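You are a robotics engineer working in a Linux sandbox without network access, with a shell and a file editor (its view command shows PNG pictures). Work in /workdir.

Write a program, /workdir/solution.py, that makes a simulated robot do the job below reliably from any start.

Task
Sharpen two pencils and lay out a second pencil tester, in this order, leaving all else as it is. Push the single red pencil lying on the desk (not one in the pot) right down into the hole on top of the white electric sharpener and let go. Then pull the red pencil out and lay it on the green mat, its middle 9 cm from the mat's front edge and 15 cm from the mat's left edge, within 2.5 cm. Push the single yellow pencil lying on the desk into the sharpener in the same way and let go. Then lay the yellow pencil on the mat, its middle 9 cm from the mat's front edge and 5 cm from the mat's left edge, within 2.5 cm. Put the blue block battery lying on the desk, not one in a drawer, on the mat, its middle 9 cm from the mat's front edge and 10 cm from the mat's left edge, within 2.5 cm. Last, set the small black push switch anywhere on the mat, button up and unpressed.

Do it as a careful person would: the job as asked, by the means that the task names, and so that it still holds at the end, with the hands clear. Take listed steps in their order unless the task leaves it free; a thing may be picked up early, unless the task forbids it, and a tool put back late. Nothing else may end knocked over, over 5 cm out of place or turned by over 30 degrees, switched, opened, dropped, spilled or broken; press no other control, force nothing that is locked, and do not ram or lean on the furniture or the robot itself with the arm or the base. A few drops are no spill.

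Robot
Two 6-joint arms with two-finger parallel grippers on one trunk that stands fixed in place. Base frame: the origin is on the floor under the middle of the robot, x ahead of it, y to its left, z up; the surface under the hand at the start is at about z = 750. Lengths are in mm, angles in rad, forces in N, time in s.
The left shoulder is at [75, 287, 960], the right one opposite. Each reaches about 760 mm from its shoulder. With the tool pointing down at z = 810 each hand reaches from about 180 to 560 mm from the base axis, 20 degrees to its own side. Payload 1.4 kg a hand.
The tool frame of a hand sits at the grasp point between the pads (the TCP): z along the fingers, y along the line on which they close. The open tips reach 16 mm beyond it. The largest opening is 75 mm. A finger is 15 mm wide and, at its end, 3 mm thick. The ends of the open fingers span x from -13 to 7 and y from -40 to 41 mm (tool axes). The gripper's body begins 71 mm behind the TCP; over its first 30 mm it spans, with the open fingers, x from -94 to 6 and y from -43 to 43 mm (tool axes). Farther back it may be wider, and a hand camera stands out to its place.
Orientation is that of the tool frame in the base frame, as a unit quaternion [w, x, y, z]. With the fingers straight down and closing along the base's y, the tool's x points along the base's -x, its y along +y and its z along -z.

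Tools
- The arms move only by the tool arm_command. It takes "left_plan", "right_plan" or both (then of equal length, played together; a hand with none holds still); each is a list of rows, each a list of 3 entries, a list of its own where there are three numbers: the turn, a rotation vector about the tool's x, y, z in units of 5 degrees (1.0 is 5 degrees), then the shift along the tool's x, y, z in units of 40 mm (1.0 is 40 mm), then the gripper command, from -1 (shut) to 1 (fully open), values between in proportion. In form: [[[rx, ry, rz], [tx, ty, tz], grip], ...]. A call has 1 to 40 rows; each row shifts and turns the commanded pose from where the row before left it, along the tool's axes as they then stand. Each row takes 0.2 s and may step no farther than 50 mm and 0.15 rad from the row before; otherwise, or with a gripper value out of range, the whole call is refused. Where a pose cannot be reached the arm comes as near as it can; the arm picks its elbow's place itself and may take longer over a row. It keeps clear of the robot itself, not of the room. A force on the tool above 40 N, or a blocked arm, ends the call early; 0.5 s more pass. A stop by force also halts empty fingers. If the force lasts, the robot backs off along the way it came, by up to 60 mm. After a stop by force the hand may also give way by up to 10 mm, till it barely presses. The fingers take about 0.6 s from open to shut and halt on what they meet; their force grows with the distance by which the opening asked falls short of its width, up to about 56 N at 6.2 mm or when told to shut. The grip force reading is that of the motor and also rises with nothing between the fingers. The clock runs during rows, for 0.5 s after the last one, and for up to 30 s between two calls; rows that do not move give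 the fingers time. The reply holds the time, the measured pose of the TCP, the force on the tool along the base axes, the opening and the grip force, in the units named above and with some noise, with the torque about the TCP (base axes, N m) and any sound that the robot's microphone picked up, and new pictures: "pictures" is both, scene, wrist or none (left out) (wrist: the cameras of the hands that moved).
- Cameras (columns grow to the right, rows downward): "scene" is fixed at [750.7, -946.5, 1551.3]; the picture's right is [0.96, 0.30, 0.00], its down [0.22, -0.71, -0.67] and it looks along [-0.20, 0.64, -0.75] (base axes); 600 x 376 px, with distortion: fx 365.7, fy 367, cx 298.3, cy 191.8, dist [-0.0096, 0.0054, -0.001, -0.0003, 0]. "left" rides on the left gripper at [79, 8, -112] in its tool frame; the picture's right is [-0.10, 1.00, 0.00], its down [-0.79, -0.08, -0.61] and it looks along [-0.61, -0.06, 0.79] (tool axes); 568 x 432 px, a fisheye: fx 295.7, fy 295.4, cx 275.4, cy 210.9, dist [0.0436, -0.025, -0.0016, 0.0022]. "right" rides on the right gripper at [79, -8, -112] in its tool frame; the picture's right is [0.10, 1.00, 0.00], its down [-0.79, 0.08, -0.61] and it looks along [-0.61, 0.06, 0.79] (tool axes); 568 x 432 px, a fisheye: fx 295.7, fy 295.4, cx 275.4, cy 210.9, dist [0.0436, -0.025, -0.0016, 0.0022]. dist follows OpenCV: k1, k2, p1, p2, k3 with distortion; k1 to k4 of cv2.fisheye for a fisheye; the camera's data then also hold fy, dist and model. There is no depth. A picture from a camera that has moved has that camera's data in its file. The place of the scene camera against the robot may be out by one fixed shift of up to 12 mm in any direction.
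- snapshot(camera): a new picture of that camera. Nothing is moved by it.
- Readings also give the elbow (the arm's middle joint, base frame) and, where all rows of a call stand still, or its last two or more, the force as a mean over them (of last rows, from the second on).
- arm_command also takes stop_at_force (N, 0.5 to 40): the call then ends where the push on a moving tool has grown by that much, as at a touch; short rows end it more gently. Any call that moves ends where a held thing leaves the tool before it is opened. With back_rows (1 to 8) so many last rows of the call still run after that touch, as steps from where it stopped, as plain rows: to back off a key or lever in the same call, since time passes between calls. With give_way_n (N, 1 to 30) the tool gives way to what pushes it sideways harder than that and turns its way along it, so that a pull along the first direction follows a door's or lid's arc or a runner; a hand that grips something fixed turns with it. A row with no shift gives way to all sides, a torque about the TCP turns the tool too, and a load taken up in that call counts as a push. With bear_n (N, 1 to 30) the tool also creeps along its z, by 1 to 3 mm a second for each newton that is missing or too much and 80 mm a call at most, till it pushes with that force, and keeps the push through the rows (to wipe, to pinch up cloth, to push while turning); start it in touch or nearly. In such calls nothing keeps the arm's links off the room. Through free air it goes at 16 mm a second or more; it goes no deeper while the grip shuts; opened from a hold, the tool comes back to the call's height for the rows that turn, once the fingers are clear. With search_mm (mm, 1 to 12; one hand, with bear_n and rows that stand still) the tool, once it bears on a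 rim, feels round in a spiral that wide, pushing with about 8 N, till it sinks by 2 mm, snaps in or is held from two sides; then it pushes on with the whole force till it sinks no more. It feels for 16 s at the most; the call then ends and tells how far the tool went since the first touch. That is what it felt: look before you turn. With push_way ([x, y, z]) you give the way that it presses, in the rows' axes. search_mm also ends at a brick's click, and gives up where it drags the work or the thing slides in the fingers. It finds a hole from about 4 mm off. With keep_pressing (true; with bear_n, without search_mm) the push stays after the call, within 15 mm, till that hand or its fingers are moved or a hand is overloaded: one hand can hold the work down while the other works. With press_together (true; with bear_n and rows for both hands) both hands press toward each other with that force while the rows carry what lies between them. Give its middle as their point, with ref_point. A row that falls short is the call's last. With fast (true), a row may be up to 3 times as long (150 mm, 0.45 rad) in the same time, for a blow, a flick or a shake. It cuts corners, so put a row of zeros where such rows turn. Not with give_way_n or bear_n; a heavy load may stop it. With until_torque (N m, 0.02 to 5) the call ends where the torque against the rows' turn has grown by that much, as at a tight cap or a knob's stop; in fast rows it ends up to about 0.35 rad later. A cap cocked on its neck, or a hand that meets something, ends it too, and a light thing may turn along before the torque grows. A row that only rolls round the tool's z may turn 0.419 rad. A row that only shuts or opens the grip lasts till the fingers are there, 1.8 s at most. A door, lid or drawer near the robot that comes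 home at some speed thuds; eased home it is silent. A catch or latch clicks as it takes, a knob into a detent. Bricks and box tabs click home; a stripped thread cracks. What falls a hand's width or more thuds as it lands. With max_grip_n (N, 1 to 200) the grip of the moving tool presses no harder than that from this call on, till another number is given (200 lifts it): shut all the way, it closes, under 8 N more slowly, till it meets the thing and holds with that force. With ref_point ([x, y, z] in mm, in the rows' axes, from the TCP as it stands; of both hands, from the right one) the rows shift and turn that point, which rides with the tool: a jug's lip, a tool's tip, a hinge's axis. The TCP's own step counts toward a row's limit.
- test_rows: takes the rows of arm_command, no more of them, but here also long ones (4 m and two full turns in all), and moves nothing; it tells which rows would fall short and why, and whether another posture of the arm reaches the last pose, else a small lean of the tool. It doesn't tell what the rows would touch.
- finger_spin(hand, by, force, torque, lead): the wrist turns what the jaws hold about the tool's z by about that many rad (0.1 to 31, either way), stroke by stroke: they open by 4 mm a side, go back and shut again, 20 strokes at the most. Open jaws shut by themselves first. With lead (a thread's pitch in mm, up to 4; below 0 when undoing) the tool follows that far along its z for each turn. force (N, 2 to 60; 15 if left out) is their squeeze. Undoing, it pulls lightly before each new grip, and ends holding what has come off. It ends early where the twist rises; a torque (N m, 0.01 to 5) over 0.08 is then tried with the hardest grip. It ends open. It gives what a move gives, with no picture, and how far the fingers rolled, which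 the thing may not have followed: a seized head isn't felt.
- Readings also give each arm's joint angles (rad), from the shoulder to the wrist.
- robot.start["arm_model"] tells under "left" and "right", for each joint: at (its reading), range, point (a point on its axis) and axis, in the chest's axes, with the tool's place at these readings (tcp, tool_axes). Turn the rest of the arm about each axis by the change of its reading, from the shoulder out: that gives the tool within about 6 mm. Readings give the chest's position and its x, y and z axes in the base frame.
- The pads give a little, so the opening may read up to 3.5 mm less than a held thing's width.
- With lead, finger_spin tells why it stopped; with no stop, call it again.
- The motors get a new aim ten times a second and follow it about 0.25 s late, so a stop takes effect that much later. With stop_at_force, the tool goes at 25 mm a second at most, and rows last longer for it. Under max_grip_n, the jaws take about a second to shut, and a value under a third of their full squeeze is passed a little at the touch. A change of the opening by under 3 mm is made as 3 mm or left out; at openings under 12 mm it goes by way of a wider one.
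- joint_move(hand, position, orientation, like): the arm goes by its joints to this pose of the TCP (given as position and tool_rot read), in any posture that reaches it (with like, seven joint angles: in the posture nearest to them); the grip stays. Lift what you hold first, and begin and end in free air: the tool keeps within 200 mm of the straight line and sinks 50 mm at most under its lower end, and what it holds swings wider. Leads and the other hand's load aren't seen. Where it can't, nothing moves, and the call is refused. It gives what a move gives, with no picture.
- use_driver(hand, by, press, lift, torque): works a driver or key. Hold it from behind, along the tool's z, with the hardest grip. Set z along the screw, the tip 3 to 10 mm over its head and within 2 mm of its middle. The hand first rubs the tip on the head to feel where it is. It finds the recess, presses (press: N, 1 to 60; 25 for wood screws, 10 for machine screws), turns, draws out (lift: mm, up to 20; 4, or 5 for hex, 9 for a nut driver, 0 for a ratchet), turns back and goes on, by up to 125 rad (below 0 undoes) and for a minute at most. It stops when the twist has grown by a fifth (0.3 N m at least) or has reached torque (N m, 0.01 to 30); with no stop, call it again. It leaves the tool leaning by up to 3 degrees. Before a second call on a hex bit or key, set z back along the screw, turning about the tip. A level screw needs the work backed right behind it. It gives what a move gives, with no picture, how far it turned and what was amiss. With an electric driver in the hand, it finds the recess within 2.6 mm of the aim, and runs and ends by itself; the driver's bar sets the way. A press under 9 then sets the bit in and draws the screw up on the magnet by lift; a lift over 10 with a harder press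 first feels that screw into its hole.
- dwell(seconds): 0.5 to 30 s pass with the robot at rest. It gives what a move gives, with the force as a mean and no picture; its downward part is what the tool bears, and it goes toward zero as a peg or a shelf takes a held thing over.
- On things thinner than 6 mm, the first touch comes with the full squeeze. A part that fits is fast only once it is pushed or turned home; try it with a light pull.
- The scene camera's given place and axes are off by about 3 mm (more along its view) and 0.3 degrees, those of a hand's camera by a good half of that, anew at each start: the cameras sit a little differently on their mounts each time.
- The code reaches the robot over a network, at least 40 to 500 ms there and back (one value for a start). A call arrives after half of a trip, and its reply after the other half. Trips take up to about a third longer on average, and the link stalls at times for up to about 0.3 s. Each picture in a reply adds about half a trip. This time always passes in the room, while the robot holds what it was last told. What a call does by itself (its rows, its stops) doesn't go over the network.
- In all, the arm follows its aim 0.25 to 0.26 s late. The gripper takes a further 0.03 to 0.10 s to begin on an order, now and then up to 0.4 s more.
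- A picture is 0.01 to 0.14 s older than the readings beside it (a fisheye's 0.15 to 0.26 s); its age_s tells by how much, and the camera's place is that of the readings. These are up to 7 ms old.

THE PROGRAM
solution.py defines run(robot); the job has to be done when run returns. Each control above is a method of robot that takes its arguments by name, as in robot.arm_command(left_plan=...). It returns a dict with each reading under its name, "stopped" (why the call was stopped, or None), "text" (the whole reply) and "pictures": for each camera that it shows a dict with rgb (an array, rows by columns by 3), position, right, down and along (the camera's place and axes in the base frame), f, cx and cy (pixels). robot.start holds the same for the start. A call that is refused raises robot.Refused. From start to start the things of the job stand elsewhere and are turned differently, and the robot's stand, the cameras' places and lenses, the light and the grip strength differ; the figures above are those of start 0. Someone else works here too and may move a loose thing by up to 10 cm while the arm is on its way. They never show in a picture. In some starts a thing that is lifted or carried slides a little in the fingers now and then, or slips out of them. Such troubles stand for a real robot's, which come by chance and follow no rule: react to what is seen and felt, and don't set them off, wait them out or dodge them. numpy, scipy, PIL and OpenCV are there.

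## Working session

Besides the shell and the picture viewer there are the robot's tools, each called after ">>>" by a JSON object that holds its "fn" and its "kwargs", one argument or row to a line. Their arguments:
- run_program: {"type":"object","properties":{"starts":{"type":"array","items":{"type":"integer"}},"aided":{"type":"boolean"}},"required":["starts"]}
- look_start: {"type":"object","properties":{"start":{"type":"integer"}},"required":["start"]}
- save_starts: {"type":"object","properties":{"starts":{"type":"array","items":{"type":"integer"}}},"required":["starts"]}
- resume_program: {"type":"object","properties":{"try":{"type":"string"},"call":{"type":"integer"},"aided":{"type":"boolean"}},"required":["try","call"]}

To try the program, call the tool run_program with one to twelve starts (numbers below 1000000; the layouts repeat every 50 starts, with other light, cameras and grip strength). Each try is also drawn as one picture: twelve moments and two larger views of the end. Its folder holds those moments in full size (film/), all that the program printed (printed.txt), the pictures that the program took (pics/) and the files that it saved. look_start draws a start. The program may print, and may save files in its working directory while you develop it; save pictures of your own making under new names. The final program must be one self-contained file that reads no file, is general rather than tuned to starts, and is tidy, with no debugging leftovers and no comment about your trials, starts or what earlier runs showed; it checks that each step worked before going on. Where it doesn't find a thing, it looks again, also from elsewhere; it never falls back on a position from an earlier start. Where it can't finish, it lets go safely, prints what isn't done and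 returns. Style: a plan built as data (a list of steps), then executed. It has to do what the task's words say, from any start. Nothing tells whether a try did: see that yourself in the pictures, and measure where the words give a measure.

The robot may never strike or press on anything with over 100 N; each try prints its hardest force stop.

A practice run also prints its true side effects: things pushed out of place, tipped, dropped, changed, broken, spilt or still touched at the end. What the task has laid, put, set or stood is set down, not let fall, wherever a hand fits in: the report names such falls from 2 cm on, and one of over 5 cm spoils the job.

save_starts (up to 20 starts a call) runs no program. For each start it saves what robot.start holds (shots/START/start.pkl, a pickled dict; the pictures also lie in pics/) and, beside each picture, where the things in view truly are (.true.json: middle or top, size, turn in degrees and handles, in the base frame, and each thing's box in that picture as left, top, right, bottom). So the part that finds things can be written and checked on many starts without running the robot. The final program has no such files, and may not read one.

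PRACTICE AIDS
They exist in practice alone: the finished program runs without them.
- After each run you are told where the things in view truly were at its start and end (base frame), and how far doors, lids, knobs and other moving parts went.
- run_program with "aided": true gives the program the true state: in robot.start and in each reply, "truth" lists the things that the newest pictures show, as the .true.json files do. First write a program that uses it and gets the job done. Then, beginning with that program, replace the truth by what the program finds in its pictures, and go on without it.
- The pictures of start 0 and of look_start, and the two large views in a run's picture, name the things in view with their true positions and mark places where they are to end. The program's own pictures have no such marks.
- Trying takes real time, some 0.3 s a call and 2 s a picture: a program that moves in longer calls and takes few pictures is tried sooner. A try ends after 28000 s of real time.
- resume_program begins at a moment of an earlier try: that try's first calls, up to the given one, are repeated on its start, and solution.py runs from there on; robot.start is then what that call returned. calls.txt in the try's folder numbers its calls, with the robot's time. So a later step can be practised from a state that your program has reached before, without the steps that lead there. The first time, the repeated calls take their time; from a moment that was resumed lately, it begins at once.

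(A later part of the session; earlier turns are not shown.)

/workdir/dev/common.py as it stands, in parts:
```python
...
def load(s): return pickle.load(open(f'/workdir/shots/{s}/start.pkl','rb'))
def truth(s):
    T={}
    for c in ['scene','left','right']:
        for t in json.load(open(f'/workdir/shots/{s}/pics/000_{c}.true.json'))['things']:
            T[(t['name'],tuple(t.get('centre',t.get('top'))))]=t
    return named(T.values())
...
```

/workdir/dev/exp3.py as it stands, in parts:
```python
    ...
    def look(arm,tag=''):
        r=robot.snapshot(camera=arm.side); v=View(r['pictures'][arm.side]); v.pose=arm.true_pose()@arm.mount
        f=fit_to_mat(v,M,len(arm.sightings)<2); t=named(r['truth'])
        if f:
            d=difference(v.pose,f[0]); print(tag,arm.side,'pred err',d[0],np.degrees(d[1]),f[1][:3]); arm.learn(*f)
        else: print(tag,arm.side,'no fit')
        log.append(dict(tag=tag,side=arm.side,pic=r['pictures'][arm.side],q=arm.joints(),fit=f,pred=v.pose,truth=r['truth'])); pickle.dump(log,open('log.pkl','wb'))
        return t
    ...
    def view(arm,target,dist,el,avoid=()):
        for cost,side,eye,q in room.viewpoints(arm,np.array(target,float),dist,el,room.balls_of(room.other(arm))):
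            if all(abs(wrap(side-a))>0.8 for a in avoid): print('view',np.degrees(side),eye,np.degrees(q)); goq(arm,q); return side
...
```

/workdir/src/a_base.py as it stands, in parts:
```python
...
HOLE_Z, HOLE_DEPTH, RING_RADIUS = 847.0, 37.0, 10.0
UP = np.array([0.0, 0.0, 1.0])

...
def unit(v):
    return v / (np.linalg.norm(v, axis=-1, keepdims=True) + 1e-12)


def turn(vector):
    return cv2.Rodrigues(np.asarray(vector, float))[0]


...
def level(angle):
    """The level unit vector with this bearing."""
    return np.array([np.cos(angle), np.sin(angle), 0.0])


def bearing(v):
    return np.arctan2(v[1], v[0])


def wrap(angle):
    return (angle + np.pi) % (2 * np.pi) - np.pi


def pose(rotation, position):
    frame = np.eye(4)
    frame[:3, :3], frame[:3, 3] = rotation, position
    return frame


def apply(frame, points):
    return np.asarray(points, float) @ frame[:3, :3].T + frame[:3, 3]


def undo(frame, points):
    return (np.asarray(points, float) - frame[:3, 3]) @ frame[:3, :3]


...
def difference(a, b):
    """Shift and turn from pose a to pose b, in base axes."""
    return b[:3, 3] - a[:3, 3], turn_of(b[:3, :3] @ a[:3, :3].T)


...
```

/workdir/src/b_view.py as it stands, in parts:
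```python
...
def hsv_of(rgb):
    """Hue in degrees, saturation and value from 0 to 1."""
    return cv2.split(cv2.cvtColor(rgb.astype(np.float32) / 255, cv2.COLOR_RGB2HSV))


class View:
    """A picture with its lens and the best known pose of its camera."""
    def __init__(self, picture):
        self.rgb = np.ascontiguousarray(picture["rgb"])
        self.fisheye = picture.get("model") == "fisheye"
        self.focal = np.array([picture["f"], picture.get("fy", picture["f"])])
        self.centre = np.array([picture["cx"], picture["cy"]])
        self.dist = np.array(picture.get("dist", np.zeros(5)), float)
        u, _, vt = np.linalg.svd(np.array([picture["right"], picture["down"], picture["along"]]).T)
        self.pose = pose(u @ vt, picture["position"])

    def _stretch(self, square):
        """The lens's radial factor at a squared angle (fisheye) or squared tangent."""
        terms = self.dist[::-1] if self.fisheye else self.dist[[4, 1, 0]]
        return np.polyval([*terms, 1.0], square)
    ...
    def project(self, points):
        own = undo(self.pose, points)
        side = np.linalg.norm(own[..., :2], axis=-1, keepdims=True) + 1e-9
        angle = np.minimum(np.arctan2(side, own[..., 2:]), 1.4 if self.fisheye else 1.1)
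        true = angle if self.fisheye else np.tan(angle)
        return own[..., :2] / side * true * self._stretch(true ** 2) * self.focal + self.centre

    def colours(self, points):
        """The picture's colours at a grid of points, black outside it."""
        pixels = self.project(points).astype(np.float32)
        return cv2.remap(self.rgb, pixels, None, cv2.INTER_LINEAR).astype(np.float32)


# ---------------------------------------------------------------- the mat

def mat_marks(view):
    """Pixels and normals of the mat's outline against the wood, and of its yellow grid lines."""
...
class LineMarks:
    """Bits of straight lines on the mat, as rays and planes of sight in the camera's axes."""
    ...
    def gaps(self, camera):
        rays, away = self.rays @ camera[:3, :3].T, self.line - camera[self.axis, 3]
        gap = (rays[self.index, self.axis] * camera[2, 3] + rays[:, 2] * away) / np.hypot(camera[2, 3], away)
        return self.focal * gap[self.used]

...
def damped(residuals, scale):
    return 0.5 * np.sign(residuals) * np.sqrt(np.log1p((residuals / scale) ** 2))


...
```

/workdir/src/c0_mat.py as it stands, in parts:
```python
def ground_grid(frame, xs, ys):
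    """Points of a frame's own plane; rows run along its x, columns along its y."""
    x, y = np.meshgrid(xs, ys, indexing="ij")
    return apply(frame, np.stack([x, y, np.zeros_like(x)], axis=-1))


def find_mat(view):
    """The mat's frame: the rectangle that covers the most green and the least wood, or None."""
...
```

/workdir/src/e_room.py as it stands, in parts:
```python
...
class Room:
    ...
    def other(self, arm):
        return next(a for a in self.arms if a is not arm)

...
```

```bash
cd /workdir; cat > src/c1_find.py <<'EOF'
# ---------------------------------------------------------------- finding things

def ramp(values, low, high):
    return np.clip((values - low) / (high - low), 0, 1).astype(np.float32)


def shades(view, points, cell):
    """How much each point of a grid looks like a paint, like bare desk or mat, and so on, from 0 to 1."""
    logs = view.log_colours(points)
    r, g, b = logs.transpose(2, 0, 1)
    light = logs.max(axis=2)
    around = cv2.medianBlur(np.uint8(np.clip(50 * light + 180, 0, 255)), 2 * int(30 / cell) + 1) / 50 - 3.6
    dark, grey = ramp(around - light, 0.2, 0.55), ramp(np.hypot(r - g, g - b), 0.28, 0.16)
    wood = ramp(np.hypot(r - g - WOOD_TINT[0], g - b + WOOD_TINT[2]), 0.3, 0.16) * (1 - grey)
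    green = ramp(g - r, 0.3, 0.5) * ramp(b - g, 0.1, 0.0)
    shown = ramp(light, -0.9, -0.6) * (1 - grey * ramp(light, 0.3, 0.1))
    red = ramp(r - 2 * g + b, 0.1, 0.35) * ramp(r - g, 0.2, 0.35) * ramp(g - b, -0.3, -0.15)
    yellow = ramp(np.minimum(r, g) - b, 0.42, 0.6) * ramp(r - g, 0.55, 0.4) * ramp(r - g, -0.1, 0.0)
    return {"red": red, "not red": (1 - red) * shown, "yellow": yellow, "not yellow": (1 - yellow) * shown,
            "blue": ramp(b - np.maximum(r, g), 0.12, 0.3), "dark": dark, "white": grey * ramp(light, -0.4, -0.1),
            "bright": grey * ramp(light - around, -0.3, 0.0), "bare": np.maximum(wood, green) * (1 - dark)}


def block(length, width, hollow=(-1, -1)):
    """A rectangle round the origin, less a smaller one, as a test on points."""
    return lambda x, y: ((abs(x) <= length / 2) & (abs(y) <= width / 2)
                         & ((abs(x) > hollow[0] / 2) | (abs(y) > hollow[1] / 2)))


def ring(inner, outer):
    return lambda x, y: (np.hypot(x, y) >= inner) & (np.hypot(x, y) <= outer)


class Thing:
    """A thing's size and its look from above: shades, where they are to be, and their weights."""

    def __init__(self, name, size, level, look, pencil=False):
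        self.name, self.level, self.look, self.pencil = name, level, look, pencil
        self.length, self.width, self.height = size


def pencil(paint, length):
    bar, halo = block(length - CONE, 6), block(length - CONE + 16, 20, (length - CONE, 11))
    return Thing(paint + " pencil", (length, 7, 7), 3.5,
                 [(paint, bar, 1), (paint, halo, -1), ("not " + paint, bar, -0.5)], pencil=True)


CONE = 15.0
RED, YELLOW = pencil("red", 138), pencil("yellow", 150)
FACE, BODY, TABS = block(47, 25), block(17, 11), block(30, 4.5, (21, 9))
BATTERY = Thing("block battery", (49, 26, 17), 17, [
    ("blue", FACE, 1.2), ("bright", FACE, 0.7), ("bare", FACE, -0.7), ("blue", block(62, 40, (52, 30)), -2)])
SWITCH = Thing("push switch", (31, 13, 6), 3, [
    ("dark", BODY, 0.4), ("bare", BODY, -0.6), ("bright", TABS, 0.3), ("bare", TABS, -0.3),
    ("bare", block(44, 30, (35, 20)), 0.8), ("bright", block(44, 30, (35, 20)), -0.5)])
SHARPENER = Thing("sharpener's hole", (40, 40, 97), 97, [
    ("dark", ring(0, 9.5), 0.6), ("white", ring(0, 9.5), -0.6), ("white", ring(10.5, 16), 0.6),
    ("white", ring(16, 28), 0.3), ("dark", ring(10.5, 16), -0.6)])


def match(view, thing, plane, reach, cell, angles):
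    """The score and frame of the best fit of a thing's look on a plane, within reach of its origin."""
    inner, edge = int(reach / cell), int((thing.length / 2 + 9) / cell)
    span = cell * np.arange(-inner - edge, inner + edge + 1)
    layers = shades(view, ground_grid(plane, span, span), cell)
    layers = {name: cv2.GaussianBlur(layers[name], (0, 0), 1 / cell) for name, _, _ in thing.look}
    x, y = cell * np.mgrid[-edge:edge + 1, -edge:edge + 1]
    best = -np.inf, None
    for angle in angles:
        own = x * np.cos(angle) + y * np.sin(angle), y * np.cos(angle) - x * np.sin(angle)
        score = 0
        for name, region, weight in thing.look:
            inside = np.float32(region(*own))
            score += weight / inside.sum() * cv2.matchTemplate(layers[name], inside, cv2.TM_CCORR)
        row, col = np.unravel_index(score.argmax(), score.shape)
        if score[row, col] > best[0]:
            best = score[row, col], plane @ pose(turn(UP * angle), [span[row + edge], span[col + edge], 0])
    return best


def locate(view, thing, plane, reach, spread=np.pi / 2):
    """Search coarsely, then finely; gives the score and the frame of the thing's look."""
    step = np.pi if thing is SHARPENER else 8 / thing.length
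    count = int(spread / step + 0.5)
    score, frame = match(view, thing, plane, reach, 2.0, step * np.arange(-count, count + 1))
    if score > 0.15:
        score, frame = match(view, thing, frame, 5, 0.5, step * np.linspace(-0.75, 0.75, 2 * min(count, 5) + 1))
    return score, frame


def cone_evidence(view, thing, frame):
    """Above zero where the bare cone lies at the paint's +x end, below zero where it lies at the other."""
    contrast = []
    for way in (1, -1):
        along = way * ((thing.length - CONE) / 2 + np.arange(2, 9, 0.5))
        logs = view.log_colours(ground_grid(frame, along, np.arange(-9, 9.1, 0.5))).mean(axis=0)
        middle, sides = logs[15:22].mean(axis=0), np.array([logs[:7].mean(axis=0), logs[-7:].mean(axis=0)])
        contrast.append(np.clip((middle - sides)[:, [0, 2]].mean(axis=1).min(), 0, 0.3))
    return contrast[0] - contrast[1]
EOF
python3 - <<'EOF'
import re
p='/workdir/src/b_view.py'; s=open(p).read()
s=s.replace('''        self.pose = pose(u @ vt, picture["position"])
''','''        self.pose = pose(u @ vt, picture["position"])
        hue, sat, val = hsv_of(self.rgb)
        wood = self.rgb[(hue > 12) & (hue < 55) & (sat > 0.15) & (val > 0.25)]
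        self.cast = np.log(np.median(wood, axis=0) + 8) - WOOD_TINT if len(wood) > 2000 else np.full(3, 4.7)
''')
s=s.replace('''        return cv2.remap(self.rgb, pixels, None, cv2.INTER_LINEAR).astype(np.float32)
''','''        return cv2.remap(self.rgb, pixels, None, cv2.INTER_LINEAR).astype(np.float32)

    def log_colours(self, points):
        """The same as logarithms, balanced so that the desk's wood has its usual tint."""
        return np.log(self.colours(points) + 8) - self.cast
''')
open(p,'w').write(s)
p='/workdir/src/a_base.py'; s=open(p).read()
s=s.replace('UP = np.array','WOOD_TINT = np.array([0.18, 0.0, -0.32])\nUP = np.array')
open(p,'w').write(s)
EOF
cat > dev/t6.py <<'EOF'
import sys,time; sys.path.insert(0,'/workdir/dev')
import common,pickle
exec(''.join(open(f'/workdir/src/{n}.py').read() for n in('a_base','b_view','c0_mat','c1_find')))
cv2.setNumThreads(1)
np.set_printoptions(suppress=True,linewidth=200,precision=2)
P=pickle.load(open('/workdir/dev/poses.pkl','rb'))
TH=dict(red=RED,yellow=YELLOW,battery=BATTERY,switch=SWITCH,hole=SHARPENER)
out={k:[] for k in sys.argv[1:]}
t0=time.time()
for (s,h),p in P.items():
    v=View(common.load(s)['pictures'][h]);v.pose=p;T=common.truth(s)
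    a=np.radians(T['mat']['yaw']+90); M=pose(turn(UP*a),np.r_[T['mat']['centre'][:2],750]-225*level(a)+300*level(a+np.pi/2))
    for k in out:
        th=TH[k]
        if k not in T: continue
        t=T[k];c=np.r_[t.get('centre',t.get('top'))[:2],750+th.level]
        sc,fr=locate(v,th,M@pose(np.eye(3),[-80,-30,th.level]),270)
        ev=0
        if th.pencil:
            ev=cone_evidence(v,th,fr)*np.sign(fr[:3,0]@level(np.radians(t['yaw']))); c=c-CONE/2*level(np.radians(t['yaw']))
        tf=pose(turn(UP*np.radians(t.get('yaw',0))),c); e=undo(tf,fr[:3,3]); da=np.degrees(wrap(2*(bearing(fr[:3,0])-np.radians(t.get('yaw',0)+(90 if k=='battery' else 0))))/2)
        px=v.project(c); vis=0<px[0]<568 and 0<px[1]<432
        out[k].append([s,h=='left',sc,e[0],e[1],da,ev,vis,np.linalg.norm(c-p[:3,3])])
for k,r in out.items():
    r=np.array(r,float); ok=np.hypot(r[:,3],r[:,4])<12
    print(k,'found',ok.sum(),'of',len(r),'score/err pct'); print(np.percentile(r[ok][:,2:7],[0,5,25,50,95,100],axis=0))
    print('wrong:'); print(r[~ok][np.argsort(-r[~ok][:,2])][:8])
    if TH[k].pencil: print('cone',r[ok][np.argsort(r[ok][:,6])][:8])
print(time.time()-t0)
EOF
(python3 dev/t6.py red battery hole > /tmp/a.txt &  python3 dev/t6.py yellow switch > /tmp/b.txt; wait); cat /tmp/a.txt /tmp/b.txt
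```

```text
red found 85 of 85 score/err pct
[[ 0.47 -2.33  0.   -0.5   0.  ]
 [ 0.84 -1.5   0.   -0.5   0.  ]
 [ 0.93 -0.5   0.5   0.    0.09]
 [ 0.94 -0.5   0.5   0.    0.17]
 [ 0.95  0.    1.    0.5   0.3 ]
 [ 0.95  1.48  1.35  0.5   0.3 ]]
wrong:
[]
cone [[  4.     1.     0.7   -1.     0.    -0.5    0.     1.   438.74]
 [ 11.     1.     0.91  -0.5    0.5    0.5    0.     1.   427.  ]
 [ 17.     0.     0.92  -1.79   1.     0.     0.     1.   474.75]
 [ 21.     0.     0.83  -1.     0.     0.     0.     1.   453.88]
 [ 27.     1.     0.86  -1.     0.5   -0.5    0.     1.   418.95]
 [ 25.     1.     0.94   0.     0.5    0.     0.     1.   427.92]
 [ 23.     1.     0.69  -1.5    0.    -0.5    0.     1.   452.59]
 [ 37.     1.     0.47  -1.5    0.5    0.5    0.     1.   448.43]]
battery found 80 of 85 score/err pct
[[  0.66  -2.5   -4.17 -20.11   0.  ]
 [  0.81  -2.    -3.5   -1.47   0.  ]
 [  0.94  -2.    -2.5    0.     0.  ]
 [  0.98  -0.8   -2.     0.     0.  ]
 [  1.03   2.    -1.5    1.4    0.  ]
 [  1.04   4.57  -1.     1.4    0.  ]]
wrong:
[[  17.      0.      0.7   167.64 -287.59  -72.5     0.      1.    441.15]
 [  18.      1.      0.7  -241.3  -249.68   79.44    0.      1.    463.01]
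 [  28.      1.      0.7  -157.1  -277.19   86.53    0.      1.    448.87]
 [  39.      0.      0.7   186.81 -283.65   79.44    0.      1.    427.32]
 [  41.      1.      0.7  -231.13 -278.69   86.53    0.      1.    444.39]]
hole found 57 of 85 score/err pct
[[  0.72  -3.    -1.   -45.     0.  ]
 [  0.77  -2.    -0.5  -45.     0.  ]
 [  1.28  -1.5    0.   -45.     0.  ]
 [  1.34  -1.     0.5  -45.     0.  ]
 [  1.37   1.1    1.5  -45.     0.  ]
 [  1.38   1.5    2.5  -45.     0.  ]]
wrong:
[[  47.      0.      0.84  395.     26.5   -45.      0.      1.    565.41]
 [  11.      0.      0.82  396.     13.    -45.      0.      1.    564.74]
 [   9.      0.      0.75  109.52  144.36  -45.      0.      0.    578.62]
 [  32.      1.      0.72   36.5   -97.5   -45.      0.      1.    407.26]
 [  46.      0.      0.7   373.73 -351.43  -45.      0.      1.    596.86]
 [  20.      1.      0.67   37.    -92.    -45.      0.      1.    391.92]
 [  45.      1.      0.64   40.   -101.    -45.      0.      1.    421.93]
 [  30.      1.      0.62   36.   -105.5   -45.      0.      1.    450.59]]
136.8789300918579
yellow found 85 of 85 score/err pct
[[ 0.14 -6.48 -5.5  -0.46 -0.  ]
 [ 0.47 -3.   -1.99  0.    0.1 ]
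 [ 0.65 -2.5  -1.5   0.    0.26]
 [ 0.76 -2.   -1.    0.    0.3 ]
 [ 0.93 -0.51 -0.    1.38  0.3 ]
 [ 0.94  0.    3.03  1.83  0.3 ]]
wrong:
[]
cone [[ 39.     0.     0.46  -0.08   2.     0.    -0.     1.   526.81]
 [  2.     0.     0.56  -0.98   2.53   0.    -0.     1.   527.35]
 [ 46.     0.     0.52  -0.63   1.48   0.    -0.     1.   525.33]
 [ 17.     0.     0.57  -0.45   3.03   0.    -0.     1.   546.23]
 [ 11.     1.     0.65  -2.5   -1.5   -0.46   0.1    1.   426.99]
 [  9.     1.     0.79  -2.2   -0.27   0.     0.12   1.   368.56]
 [  2.     1.     0.84  -6.48  -0.97   0.     0.14   1.   593.94]
 [  4.     1.     0.42  -1.    -2.     0.92   0.17   1.   432.48]]
switch found 79 of 85 score/err pct
[[ 0.95 -1.64 -1.31 -8.01  0.  ]
 [ 1.08 -1.03 -0.9  -2.15  0.  ]
 [ 1.4  -0.47 -0.49 -0.93  0.  ]
 [ 1.43 -0.12 -0.03  0.22  0.  ]
 [ 1.45  0.74  0.76  2.43  0.  ]
 [ 1.46  1.    1.05  3.78  0.  ]]
wrong:
[[  24.      0.      0.94 -410.37   41.35   12.13    0.      0.    355.33]
 [  27.      0.      0.92  192.6   182.24   16.35    0.      1.    363.79]
 [  20.      1.      0.91  -52.    252.57   74.73    0.      1.    379.57]
 [  16.      0.      0.9    -5.83  256.79   63.87    0.      1.    370.49]
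 [   7.      0.      0.9  -286.64  -86.65   34.58    0.      0.    364.27]
 [  29.      0.      0.88   31.26 -112.86  -53.92    0.      1.    399.22]]
126.6565043926239
```

```bash
cd /workdir; cat > dev/t7.py <<'EOF'
import sys,time; sys.path.insert(0,'/workdir/dev')
import common,pickle
exec(''.join(open(f'/workdir/src/{n}.py').read() for n in('a_base','b_view','c0_mat','c1_find')))
P=pickle.load(open('/workdir/dev/poses.pkl','rb'))
rows=[]
for (s,h),p in P.items():
    v=View(common.load(s)['pictures'][h]);v.pose=p;T=common.truth(s);t=T['yellow']
    fr=pose(turn(UP*np.radians(t['yaw'])),np.r_[t['centre'][:2],753.5]);g=ground_grid(fr,np.arange(-90,90,.5),np.arange(-15,15,.5))
    c=v.colours(g).transpose(1,0,2);y=shades(v,g,.5)['yellow'].T
    rows.append((y[24:36,30:300].mean(),s,h,np.hstack([c,np.dstack([y*255]*3)]),v.log_colours(g)[60:280].mean(0)))
rows.sort(key=lambda r:r[0])
np.set_printoptions(suppress=True,linewidth=200,precision=2)
for r in rows[:6]: print(r[:3]); l=r[4][16:44:2]; print(l[:,1]-l[:,2]); print(l[:,0]-l[:,1])
cv2.imwrite('/workdir/dev/m.png',np.uint8(np.hstack([np.vstack([r[3] for r in rows[:12]]),np.vstack([r[3] for r in rows[12:84:6]])]))[:,:,::-1])
EOF
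python3 dev/t7.py
```

```text
(np.float32(0.39283144), 28, 'left')
[0.25 0.32 0.43 0.53 0.56 0.53 0.49 0.46 0.45 0.44 0.44 0.41 0.35 0.28]
[0.16 0.17 0.19 0.19 0.17 0.15 0.13 0.12 0.12 0.13 0.14 0.15 0.16 0.15]
(np.float32(0.51901704), 4, 'left')
[0.26 0.35 0.48 0.64 0.71 0.66 0.55 0.48 0.45 0.44 0.44 0.44 0.42 0.39]
[0.17 0.19 0.22 0.23 0.22 0.19 0.15 0.12 0.11 0.11 0.13 0.14 0.16 0.18]
(np.float32(0.5355172), 25, 'left')
[0.26 0.36 0.52 0.67 0.7  0.62 0.54 0.5  0.49 0.49 0.48 0.44 0.37 0.29]
[0.18 0.2  0.22 0.24 0.22 0.19 0.17 0.16 0.16 0.17 0.18 0.19 0.19 0.18]
(np.float32(0.54761606), 35, 'left')
[0.3  0.4  0.55 0.69 0.71 0.64 0.58 0.54 0.53 0.53 0.52 0.47 0.38 0.31]
[0.17 0.19 0.21 0.21 0.19 0.16 0.14 0.13 0.13 0.14 0.16 0.17 0.17 0.16]
(np.float32(0.5706773), 5, 'left')
[0.25 0.34 0.52 0.77 0.86 0.69 0.57 0.53 0.52 0.52 0.53 0.49 0.38 0.28]
[0.17 0.18 0.21 0.23 0.21 0.15 0.07 0.03 0.04 0.08 0.13 0.17 0.17 0.17]
(np.float32(0.6232885), 37, 'left')
[0.27 0.33 0.45 0.64 0.79 0.76 0.62 0.53 0.49 0.49 0.5  0.5  0.45 0.36]
[0.17 0.18 0.2  0.22 0.22 0.19 0.14 0.1  0.08 0.1  0.13 0.15 0.17 0.17]
```

View /workdir/dev/m.png

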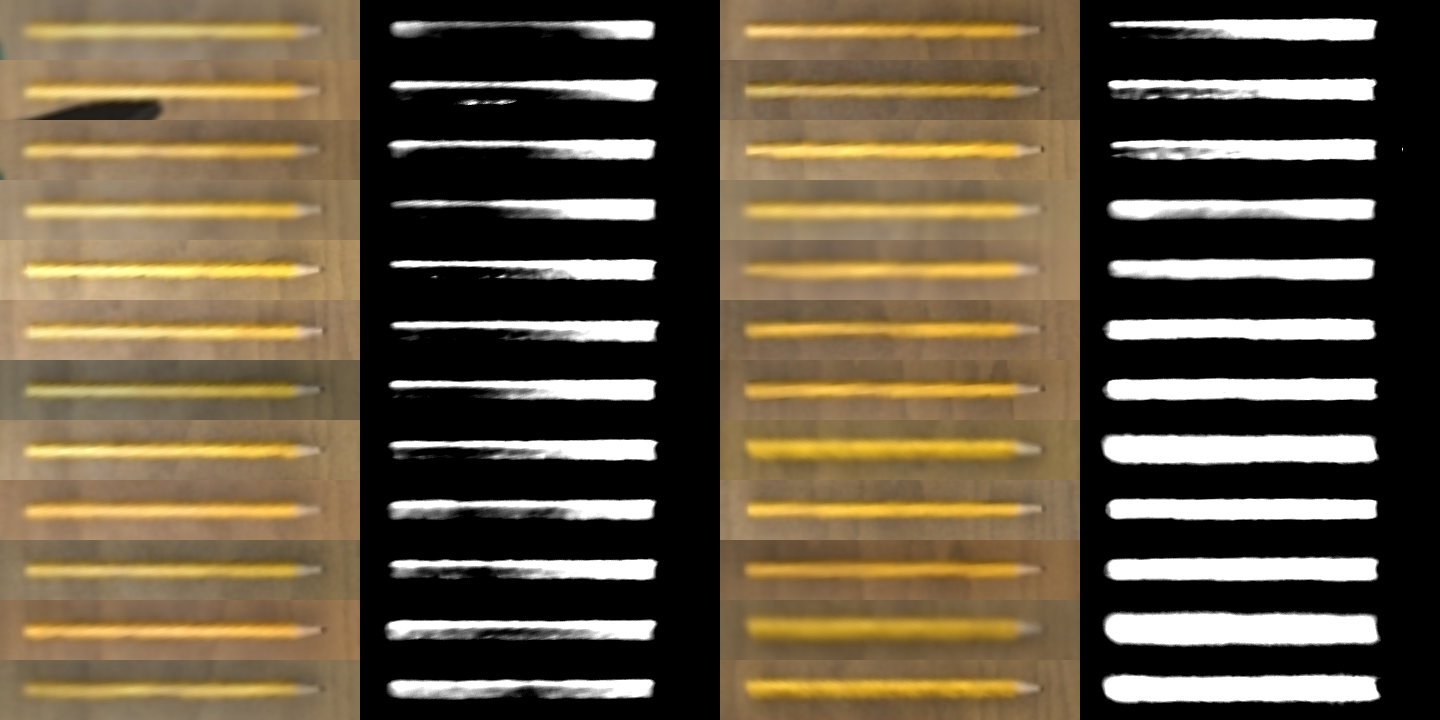

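```bash
cd /workdir; python3 - <<'EOF'
p='/workdir/src/c1_find.py'; s=open(p).read()
s=s.replace('''    yellow = ramp(np.minimum(r, g) - b, 0.42, 0.6) * ramp(r - g, 0.55, 0.4) * ramp(r - g, -0.1, 0.0)
''','''    glare = 0.35 * np.clip(light - around, 0, 0.5)
    yellow = ramp(np.minimum(r, g) - b + glare, 0.47, 0.62) * ramp(r - g, 0.55, 0.4) * ramp(r - g, -0.1, 0.0)
''')
s=s.replace('''("blue", FACE, 1.2), ("bright", FACE, 0.7), ("bare", FACE, -0.7), ("blue", block(62, 40, (52, 30)), -2)])''',
'''("blue", FACE, 1.3), ("bright", FACE, 0.6), ("bare", FACE, -0.7),
    ("blue", block(62, 40, (52, 30)), -2), ("bright", block(62, 40, (52, 30)), -0.6)])''')
s=s.replace('''    ("dark", BODY, 0.4), ("bare", BODY, -0.6), ("bright", TABS, 0.3), ("bare", TABS, -0.3),
    ("bare", block(44, 30, (35, 20)), 0.8), ("bright", block(44, 30, (35, 20)), -0.5)])''',
'''    ("dark", BODY, 0.25), ("bare", BODY, -0.5), ("bright", TABS, 0.35), ("bare", TABS, -0.2),
    ("bare", block(44, 30, (35, 20)), 0.45), ("bright", block(44, 30, (35, 20)), -0.5)])''')
s=s.replace('''    ("dark", ring(0, 9.5), 0.6), ("white", ring(0, 9.5), -0.6), ("white", ring(10.5, 16), 0.6),
    ("white", ring(16, 28), 0.3), ("dark", ring(10.5, 16), -0.6)])''','''    ("dark", ring(0, 9.5), 0.4), ("white", ring(0, 9.5), -0.6), ("white", ring(10.5, 16), 0.4),
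    ("white", ring(16, 28), 0.3), ("dark", ring(10.5, 16), -0.6)])''')
open(p,'w').write(s)
EOF
(python3 dev/t6.py battery hole > /tmp/a.txt &  python3 dev/t6.py yellow switch > /tmp/b.txt; wait); cat /tmp/a.txt /tmp/b.txt
```

```text
battery found 80 of 85 score/err pct
[[  0.37  -2.1   -5.26 -30.4    0.  ]
 [  0.68  -2.    -3.19   0.     0.  ]
 [  0.86  -1.5   -2.     0.     0.  ]
 [  0.96  -0.8   -2.     0.     0.  ]
 [  1.02   1.52  -1.5    0.     0.  ]
 [  1.04   6.35  -1.     0.     0.  ]]
wrong:
[[  18.      1.      0.62   -0.55  -13.97  -57.53    0.      1.    463.01]
 [  31.      1.      0.56   -7.97  -13.5   -82.25    0.      1.    460.84]
 [  36.      1.      0.41   -8.03  -14.5   -89.26    0.      1.    491.79]
 [  41.      1.      0.38 -252.63  185.31   15.9     0.      1.    444.39]
 [  28.      1.      0.34 -252.16  187.99    9.35    0.      1.    448.87]]
hole found 59 of 85 score/err pct
[[  0.37  -3.    -1.   -45.     0.  ]
 [  0.54  -2.    -0.5  -45.     0.  ]
 [  0.89  -1.5    0.   -45.     0.  ]
 [  0.95  -1.     0.5  -45.     0.  ]
 [  0.98   0.55   1.5  -45.     0.  ]
 [  0.99   1.     2.   -45.     0.  ]]
wrong:
[[  47.      0.      0.55  395.     26.    -45.      0.      1.    565.41]
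 [  11.      0.      0.53  396.     13.    -45.      0.      1.    564.74]
 [   9.      0.      0.47  110.02  141.86  -45.      0.      0.    578.62]
 [  32.      1.      0.47   36.5   -97.5   -45.      0.      1.    407.26]
 [  46.      0.      0.45  374.23 -350.93  -45.      0.      1.    596.86]
 [  20.      1.      0.44   37.    -92.5   -45.      0.      1.    391.92]
 [  10.      1.      0.41   42.    -98.    -45.      0.      1.    417.63]
 [  45.      1.      0.4    39.5  -101.    -45.      0.      1.    421.93]]
53.906532526016235
yellow found 85 of 85 score/err pct
[[ 0.46 -6.48 -4.97 -0.46 -0.  ]
 [ 0.57 -2.9  -1.5   0.    0.15]
 [ 0.76 -2.5  -1.    0.    0.26]
 [ 0.86 -2.   -0.5   0.    0.3 ]
 [ 0.95 -0.5  -0.07  0.46  0.3 ]
 [ 0.95 -0.08  3.03  1.38  0.3 ]]
wrong:
[]
cone [[ 39.     0.     0.46  -0.08   2.     0.    -0.     1.   526.81]
 [ 17.     0.     0.57  -0.45   3.03   0.    -0.     1.   546.23]
 [  9.     1.     0.91  -1.7   -0.27   0.     0.1    1.   368.56]
 [ 46.     0.     0.53  -1.13  -0.02   0.     0.14   1.   525.33]
 [  2.     0.     0.57  -0.48  -4.97   0.     0.15   1.   527.35]
 [ 11.     1.     0.88  -2.5   -1.    -0.46   0.15   1.   426.99]
 [  2.     1.     0.91  -6.48  -0.47   0.     0.2    1.   593.94]
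 [  4.     1.     0.7   -1.    -1.     0.46   0.2    1.   432.48]]
switch found 79 of 85 score/err pct
[[ 0.66 -1.64 -1.31 -8.01  0.  ]
 [ 0.76 -1.03 -0.99 -2.15  0.  ]
 [ 0.98 -0.47 -0.49 -0.87  0.  ]
 [ 0.99 -0.12 -0.03  0.08  0.  ]
 [ 1.01  0.74  0.76  2.43  0.  ]
 [ 1.02  1.    1.05  3.78  0.  ]]
wrong:
[[  24.      0.      0.68 -410.84   41.19   12.13    0.      0.    355.33]
 [  20.      1.      0.67   81.45  403.43  -61.65    0.      1.    379.57]
 [   7.      0.      0.66 -389.89  141.44   -3.87    0.      0.    364.27]
 [  27.      0.      0.65  336.55   91.1    31.13    0.      1.    363.79]
 [  29.      0.      0.64  198.22 -137.16   -3.65    0.      1.    399.22]
 [  16.      0.      0.63   24.85  204.31  -18.93    0.      1.    370.49]]
119.35606265068054
```

```bash
cd /workdir; python3 - <<'EOF'
p='/workdir/src/c1_find.py'; s=open(p).read()
i=s.index('class Thing:')
s=s[:i]+'''class Thing:
    """A thing's size and its look: shades, where they are to be at a level over its foot, and their weights."""

    def __init__(self, name, size, level, look, enough, pencil=False):
        self.name, self.level, self.look, self.enough, self.pencil = name, level, look, enough, pencil
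        self.length, self.width, self.height = size
        self.tip = np.array([self.length / 2, 0, 0])


def pencil(paint, length):
    bar, halo = block(length - CONE, 6), block(length - CONE + 16, 20, (length - CONE, 11))
    look = [(paint, bar, 1), (paint, halo, -1), ("not " + paint, bar, -0.5)]
    return Thing(paint + " pencil", (length, 7, 7), 3.5, look, 0.4, pencil=True)


CONE = 15.0
FACE, BODY, TABS = block(45, 25), block(17, 11), block(30, 4.5, (21, 9))
ROUND_FACE, ROUND_BODY = block(62, 40, (50, 30)), block(44, 30, (35, 20))
RED, YELLOW = pencil("red", 138), pencil("yellow", 150)
BATTERY = Thing("block battery", (49, 26, 17), 17, [
    ("blue", FACE, 1.3), ("bright", FACE, 0.6), ("bare", FACE, -0.7),
    ("blue", ROUND_FACE, -2), ("bright", ROUND_FACE, -0.6)], 0.66)
SWITCH = Thing("push switch", (31, 13, 6), 3, [
    ("dark", BODY, 0.25), ("bare", BODY, -0.5), ("bright", TABS, 0.35), ("bare", TABS, -0.2),
    ("bare", ROUND_BODY, 0.45), ("bright", ROUND_BODY, -0.5)], 0.76)
HOLE = Thing("sharpener's hole", (40, 40, 0), 0, [
    ("dark", ring(0, 9.5), 0.4), ("white", ring(0, 9.5), -0.6), ("white", ring(10.5, 16), 0.4),
    ("white", ring(16, 28), 0.3), ("dark", ring(10.5, 16), -0.6)], 0.65)


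def match(view, thing, plane, reach, cell, angles):
    """The score and frame of the best fit of a thing's look on a plane, within reach of its origin."""
    inner, edge = int(reach / cell), int((thing.length / 2 + 9) / cell)
    span = cell * np.arange(-inner - edge, inner + edge + 1)
    layers = shades(view, ground_grid(plane, span, span), cell)
    layers = {name: cv2.GaussianBlur(layers[name], (0, 0), 1 / cell) for name, _, _ in thing.look}
    x, y = cell * np.mgrid[-edge:edge + 1, -edge:edge + 1]
    best = -np.inf, None
    for angle in angles:
        own = x * np.cos(angle) + y * np.sin(angle), y * np.cos(angle) - x * np.sin(angle)
        score = 0
        for name, region, weight in thing.look:
            inside = np.float32(region(*own))
            score += weight / inside.sum() * cv2.matchTemplate(layers[name], inside, cv2.TM_CCORR)
        row, col = np.unravel_index(score.argmax(), score.shape)
        if score[row, col] > best[0]:
            best = score[row, col], plane @ pose(turn(UP * angle), [span[row + edge], span[col + edge], 0])
    return best


def locate(view, thing, plane, reach, spread=np.pi / 2):
    """Search coarsely, then finely; gives the score and the frame of the thing's look."""
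    step, turns = 8 / thing.length, thing is not HOLE
    count = turns * round(spread / step)
    score, frame = match(view, thing, plane, reach, 2.0, step * np.arange(-count, count + 1))
    if score > thing.enough / 3:
        score, frame = match(view, thing, frame, 5, 0.5, 0.15 * step * np.arange(-5 * turns, 5 * turns + 1))
    return score, frame


def cone_evidence(view, thing, frame):
    """Above zero where the bare cone lies at the paint's +x end, below zero where it lies at the other."""
    contrast = []
    for way in (1, -1):
        along = way * ((thing.length - CONE) / 2 + np.arange(2, 9, 0.5))
        logs = view.log_colours(ground_grid(frame, along, np.arange(-9, 9.1, 0.5))).mean(axis=0)
        middle, sides = logs[15:22].mean(axis=0), np.array([logs[:7].mean(axis=0), logs[-7:].mean(axis=0)])
        contrast.append(np.clip((middle - sides)[:, [0, 2]].mean(axis=1).min(), 0, 0.3))
    return contrast[0] - contrast[1]


def frame_along(axis, toward, origin):
    """A frame with its x along an axis and its z as nearly as possible toward a direction."""
    x = unit(axis)
    z = unit(toward - (toward @ x) * x)
    return pose(np.c_[x, np.cross(z, x), z], origin)


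def triangulate(views, thing, expected):
    """The frame of a pencil in the air as pictures from different sides give it, or None."""
    painted = np.outer([-thing.length / 2, thing.length / 2 - CONE], [1, 0, 0])
    for reach, spread in ((36, 0.5), (10, 0.12)):
        ends, axis = apply(expected, painted), expected[:3, 0]
        middle, normals = ends.mean(axis=0), []
        rows = [np.r_[-axis, axis, thing.length - CONE], *(0.02 * np.c_[np.eye(6), ends.ravel()])]
        for view in views:
            eye = view.pose[:3, 3]
            score, seen = locate(view, thing, frame_along(axis, eye - middle, middle), reach, spread)
            print("  sight", round(score, 2), undo(frame_along(axis, eye - middle, middle), seen[:3, 3]).round(1))
            if score > 0.2:
                ray = unit(seen[:3, 3] - eye)
                normal = unit(np.cross(ray, seen[:3, 0]))
                along = 0.15 * np.cross(normal, ray)
                rows += [score * np.r_[normal, 0, 0, 0, normal @ eye], score * np.r_[0, 0, 0, normal, normal @ eye],
                         score * np.r_[along, along, 2 * along @ eye]]
                normals.append(normal)
        if len(normals) < 2 or np.linalg.svd(normals)[1][1] < 0.3:
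            return None
        rows = np.array(rows)
        blunt, sharp = np.linalg.lstsq(rows[:, :6], rows[:, 6], rcond=None)[0].reshape(2, 3)
        expected = frame_along(sharp - blunt, expected[:3, 2], (blunt + sharp + CONE * unit(sharp - blunt)) / 2)
    return expected
'''
open(p,'w').write(s)
EOF
cat > dev/t8.py <<'EOF'
import sys,time; sys.path.insert(0,'/workdir/dev')
import common,pickle
exec(''.join(open(f'/workdir/src/{n}.py').read() for n in('a_base','b_view','c0_mat','c1_find')))
np.set_printoptions(suppress=True,linewidth=200,precision=2)
L=pickle.load(open('/workdir/runs/007_start0/log.pkl','rb'))
V={}
for i in range(10,19):
    v=View(L[i]['pic']);v.pose=L[i]['fit'][0] if L[i]['fit'] else L[i]['pred'];V[i]=v
    sc,fr=locate(v,HOLE,pose(np.eye(3),[480,160,847]),60); print(i,L[i]['tag'],sc,fr[:3,3],[(t['centre'],t['tilt'],t['yaw']) for t in L[i]['truth'] if t['name']=='blunt pencil' and t['size'][0]==138])
for idx,c in(((10,11,12),[495,160,925]),((10,11),[495,160,925]),((10,12),[495,160,925]),((11,12),[495,160,925]),((16,17),[490,170,879])):
    t=time.time();f=triangulate([V[i] for i in idx],RED,frame_along(-UP+[.1,0,0],level(0),c)); print(idx,f[:3,3],f[:3,0],apply(f,RED.tip),time.time()-t)
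EOF
python3 dev/t8.py
```

```text
10 above 0.56079036 [504. 198. 847.] [([488.0, 170.0, 933.0], 90, 172.0)]
11 obsA 0.8851977 [490.5 171.5 847. ] [([488.0, 170.0, 933.0], 90, 172.0)]
12 obsB 0.8977507 [490.  170.5 847. ] [([488.0, 170.0, 934.0], 90, -78.0)]
13 near 0.8707411 [490.  170.5 847. ] [([489.0, 170.0, 923.0], 90, -99.0)]
14 in 0.8357347 [489.5 170.5 847. ] [([488.0, 170.0, 905.0], 90, -175.0)]
15 bottom 0.81972635 [489.5 171.  847. ] [([490.0, 171.0, 879.0], 92, -70.0)]
16 free 0.84271383 [489.5 170.5 847. ] [([488.0, 173.0, 879.0], 95, -61.0)]
17 free 0.8151446 [488.5 171.5 847. ] [([488.0, 173.0, 879.0], 95, -61.0)]
18 out 0.8971406 [490.  170.5 847. ] [([490.0, 173.0, 947.0], 95, -86.0)]
  sight 0.81 [-0.9  3.6  0. ]
  sight 0.86 [-10.9  -9.4   0. ]
  sight 0.63 [  2. -10.  -0.]
  sight 0.78 [ 1.5  0.  -0. ]
  sight 0.88 [-2.  0.  0.]
  sight 0.56 [-0.5  0.   0. ]
(10, 11, 12) [487.87 170.11 933.07] [-0.    0.01 -1.  ] [487.81 170.67 864.07] 2.7339117527008057
  sight 0.81 [-0.9  3.6  0. ]
  sight 0.86 [-10.9  -9.4   0. ]
  sight 0.78 [ 3.5 -0.  -0. ]
  sight 0.88 [0. 0. 0.]
(10, 11) [487.91 170.24 933.2 ] [ 0.    0.02 -1.  ] [488.01 171.94 864.22] 1.3527696132659912
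  sight 0.81 [-0.9  3.6  0. ]
  sight 0.63 [  2. -10.  -0.]
  sight 0.77 [ 0.5  0.  -0. ]
  sight 0.56 [-1.  -0.5  0. ]
(10, 12) [487.91 170.36 931.9 ] [ 0.01 -0.   -1.  ] [488.43 170.35 862.91] 1.6832818984985352
  sight 0.86 [-10.9  -9.4   0. ]
  sight 0.63 [  2. -10.  -0.]
  sight 0.88 [-3.5 -0.   0. ]
  sight 0.56 [-2.5 -0.   0. ]
(11, 12) [487.76 170.09 933.78] [-0.01 -0.   -1.  ] [486.97 170.09 864.78] 1.7722246646881104
  sight 0.72 [-4.5 -4.8  0. ]
  sight 0.7 [-2.5  0.2  0. ]
  sight 0.66 [-2.5 -0.   0. ]
  sight 0.7 [ 3.  0. -0.]
(16, 17) [488.07 174.22 884.79] [ 0.05 -0.08 -1.  ] [491.39 168.8  816.08] 1.8461675643920898
```

```bash
cd /workdir; cat > dev/t9.py <<'EOF'
import sys,time,warnings; sys.path.insert(0,'/workdir/dev')
import common,pickle
exec(''.join(open(f'/workdir/src/{n}.py').read() for n in('a_base','b_view','c0_mat')))
np.set_printoptions(suppress=True,linewidth=200,precision=1)
def refine(view,mat):
    edges=LineMarks(view,*mat_marks(view)[:2])
    def moved(x): return mat@pose(turn(UP*x[2]/300),[x[0],x[1],0])
    x=np.zeros(3)
    for reach,scale in((50,4),(20,1.5)):
        edges.match(np.linalg.inv(moved(x))@view.pose,nearest_edge,reach,.25)
        x=least_squares(lambda x:np.r_[damped(edges.gaps(np.linalg.inv(moved(x))@view.pose),scale),x/30],x).x
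    return moved(x)
E=[];ims=[]
for s in range(50):
    d=common.load(s);T=common.truth(s);a=np.radians(T['mat']['yaw']+90); M=pose(turn(UP*a),np.r_[T['mat']['centre'][:2],753]-225*level(a)+300*level(a+np.pi/2))
    v=View(d['pictures']['scene']);F=find_mat(v);G=refine(v,F);e=[]
    for X in(F,G): sh,tw=difference(M,X);e+=[*sh[:2],np.degrees(tw[2])]
    E.append(e)
    if max(abs(np.array(e)))>16: print(s,np.array(e))
E=np.array(E);print(E.mean(0),E.std(0),abs(E).max(0))
EOF
python3 dev/t9.py
```

```text
6 [10.  34.   0.   2.9 24.1 -0. ]
17 [-17.2  -1.3   0.  -18.2  -4.1  -0. ]
24 [-8.  16.   0.  -9.9 16.4  0.1]
25 [ 2.  18.   0.  -2.4 16.1  0.1]
26 [-14.1  25.5   0.2 -17.   21.6   0.1]
27 [-14.   -2.    0.  -16.5  -3.3   0.1]
34 [  2.3 -22.6  -0.8  -1.7 -26.5  -0.2]
40 [10.  16.   0.   7.8 17.2  0. ]
44 [ 1.9 21.5  0.2 -0.7 18.  -0. ]
[ 0.3  3.7 -0.  -1.4  2.5 -0. ] [ 8.  10.2  0.2  8.3  9.6  0.2] [17.2 34.   0.8 18.2 26.5  0.4]
```

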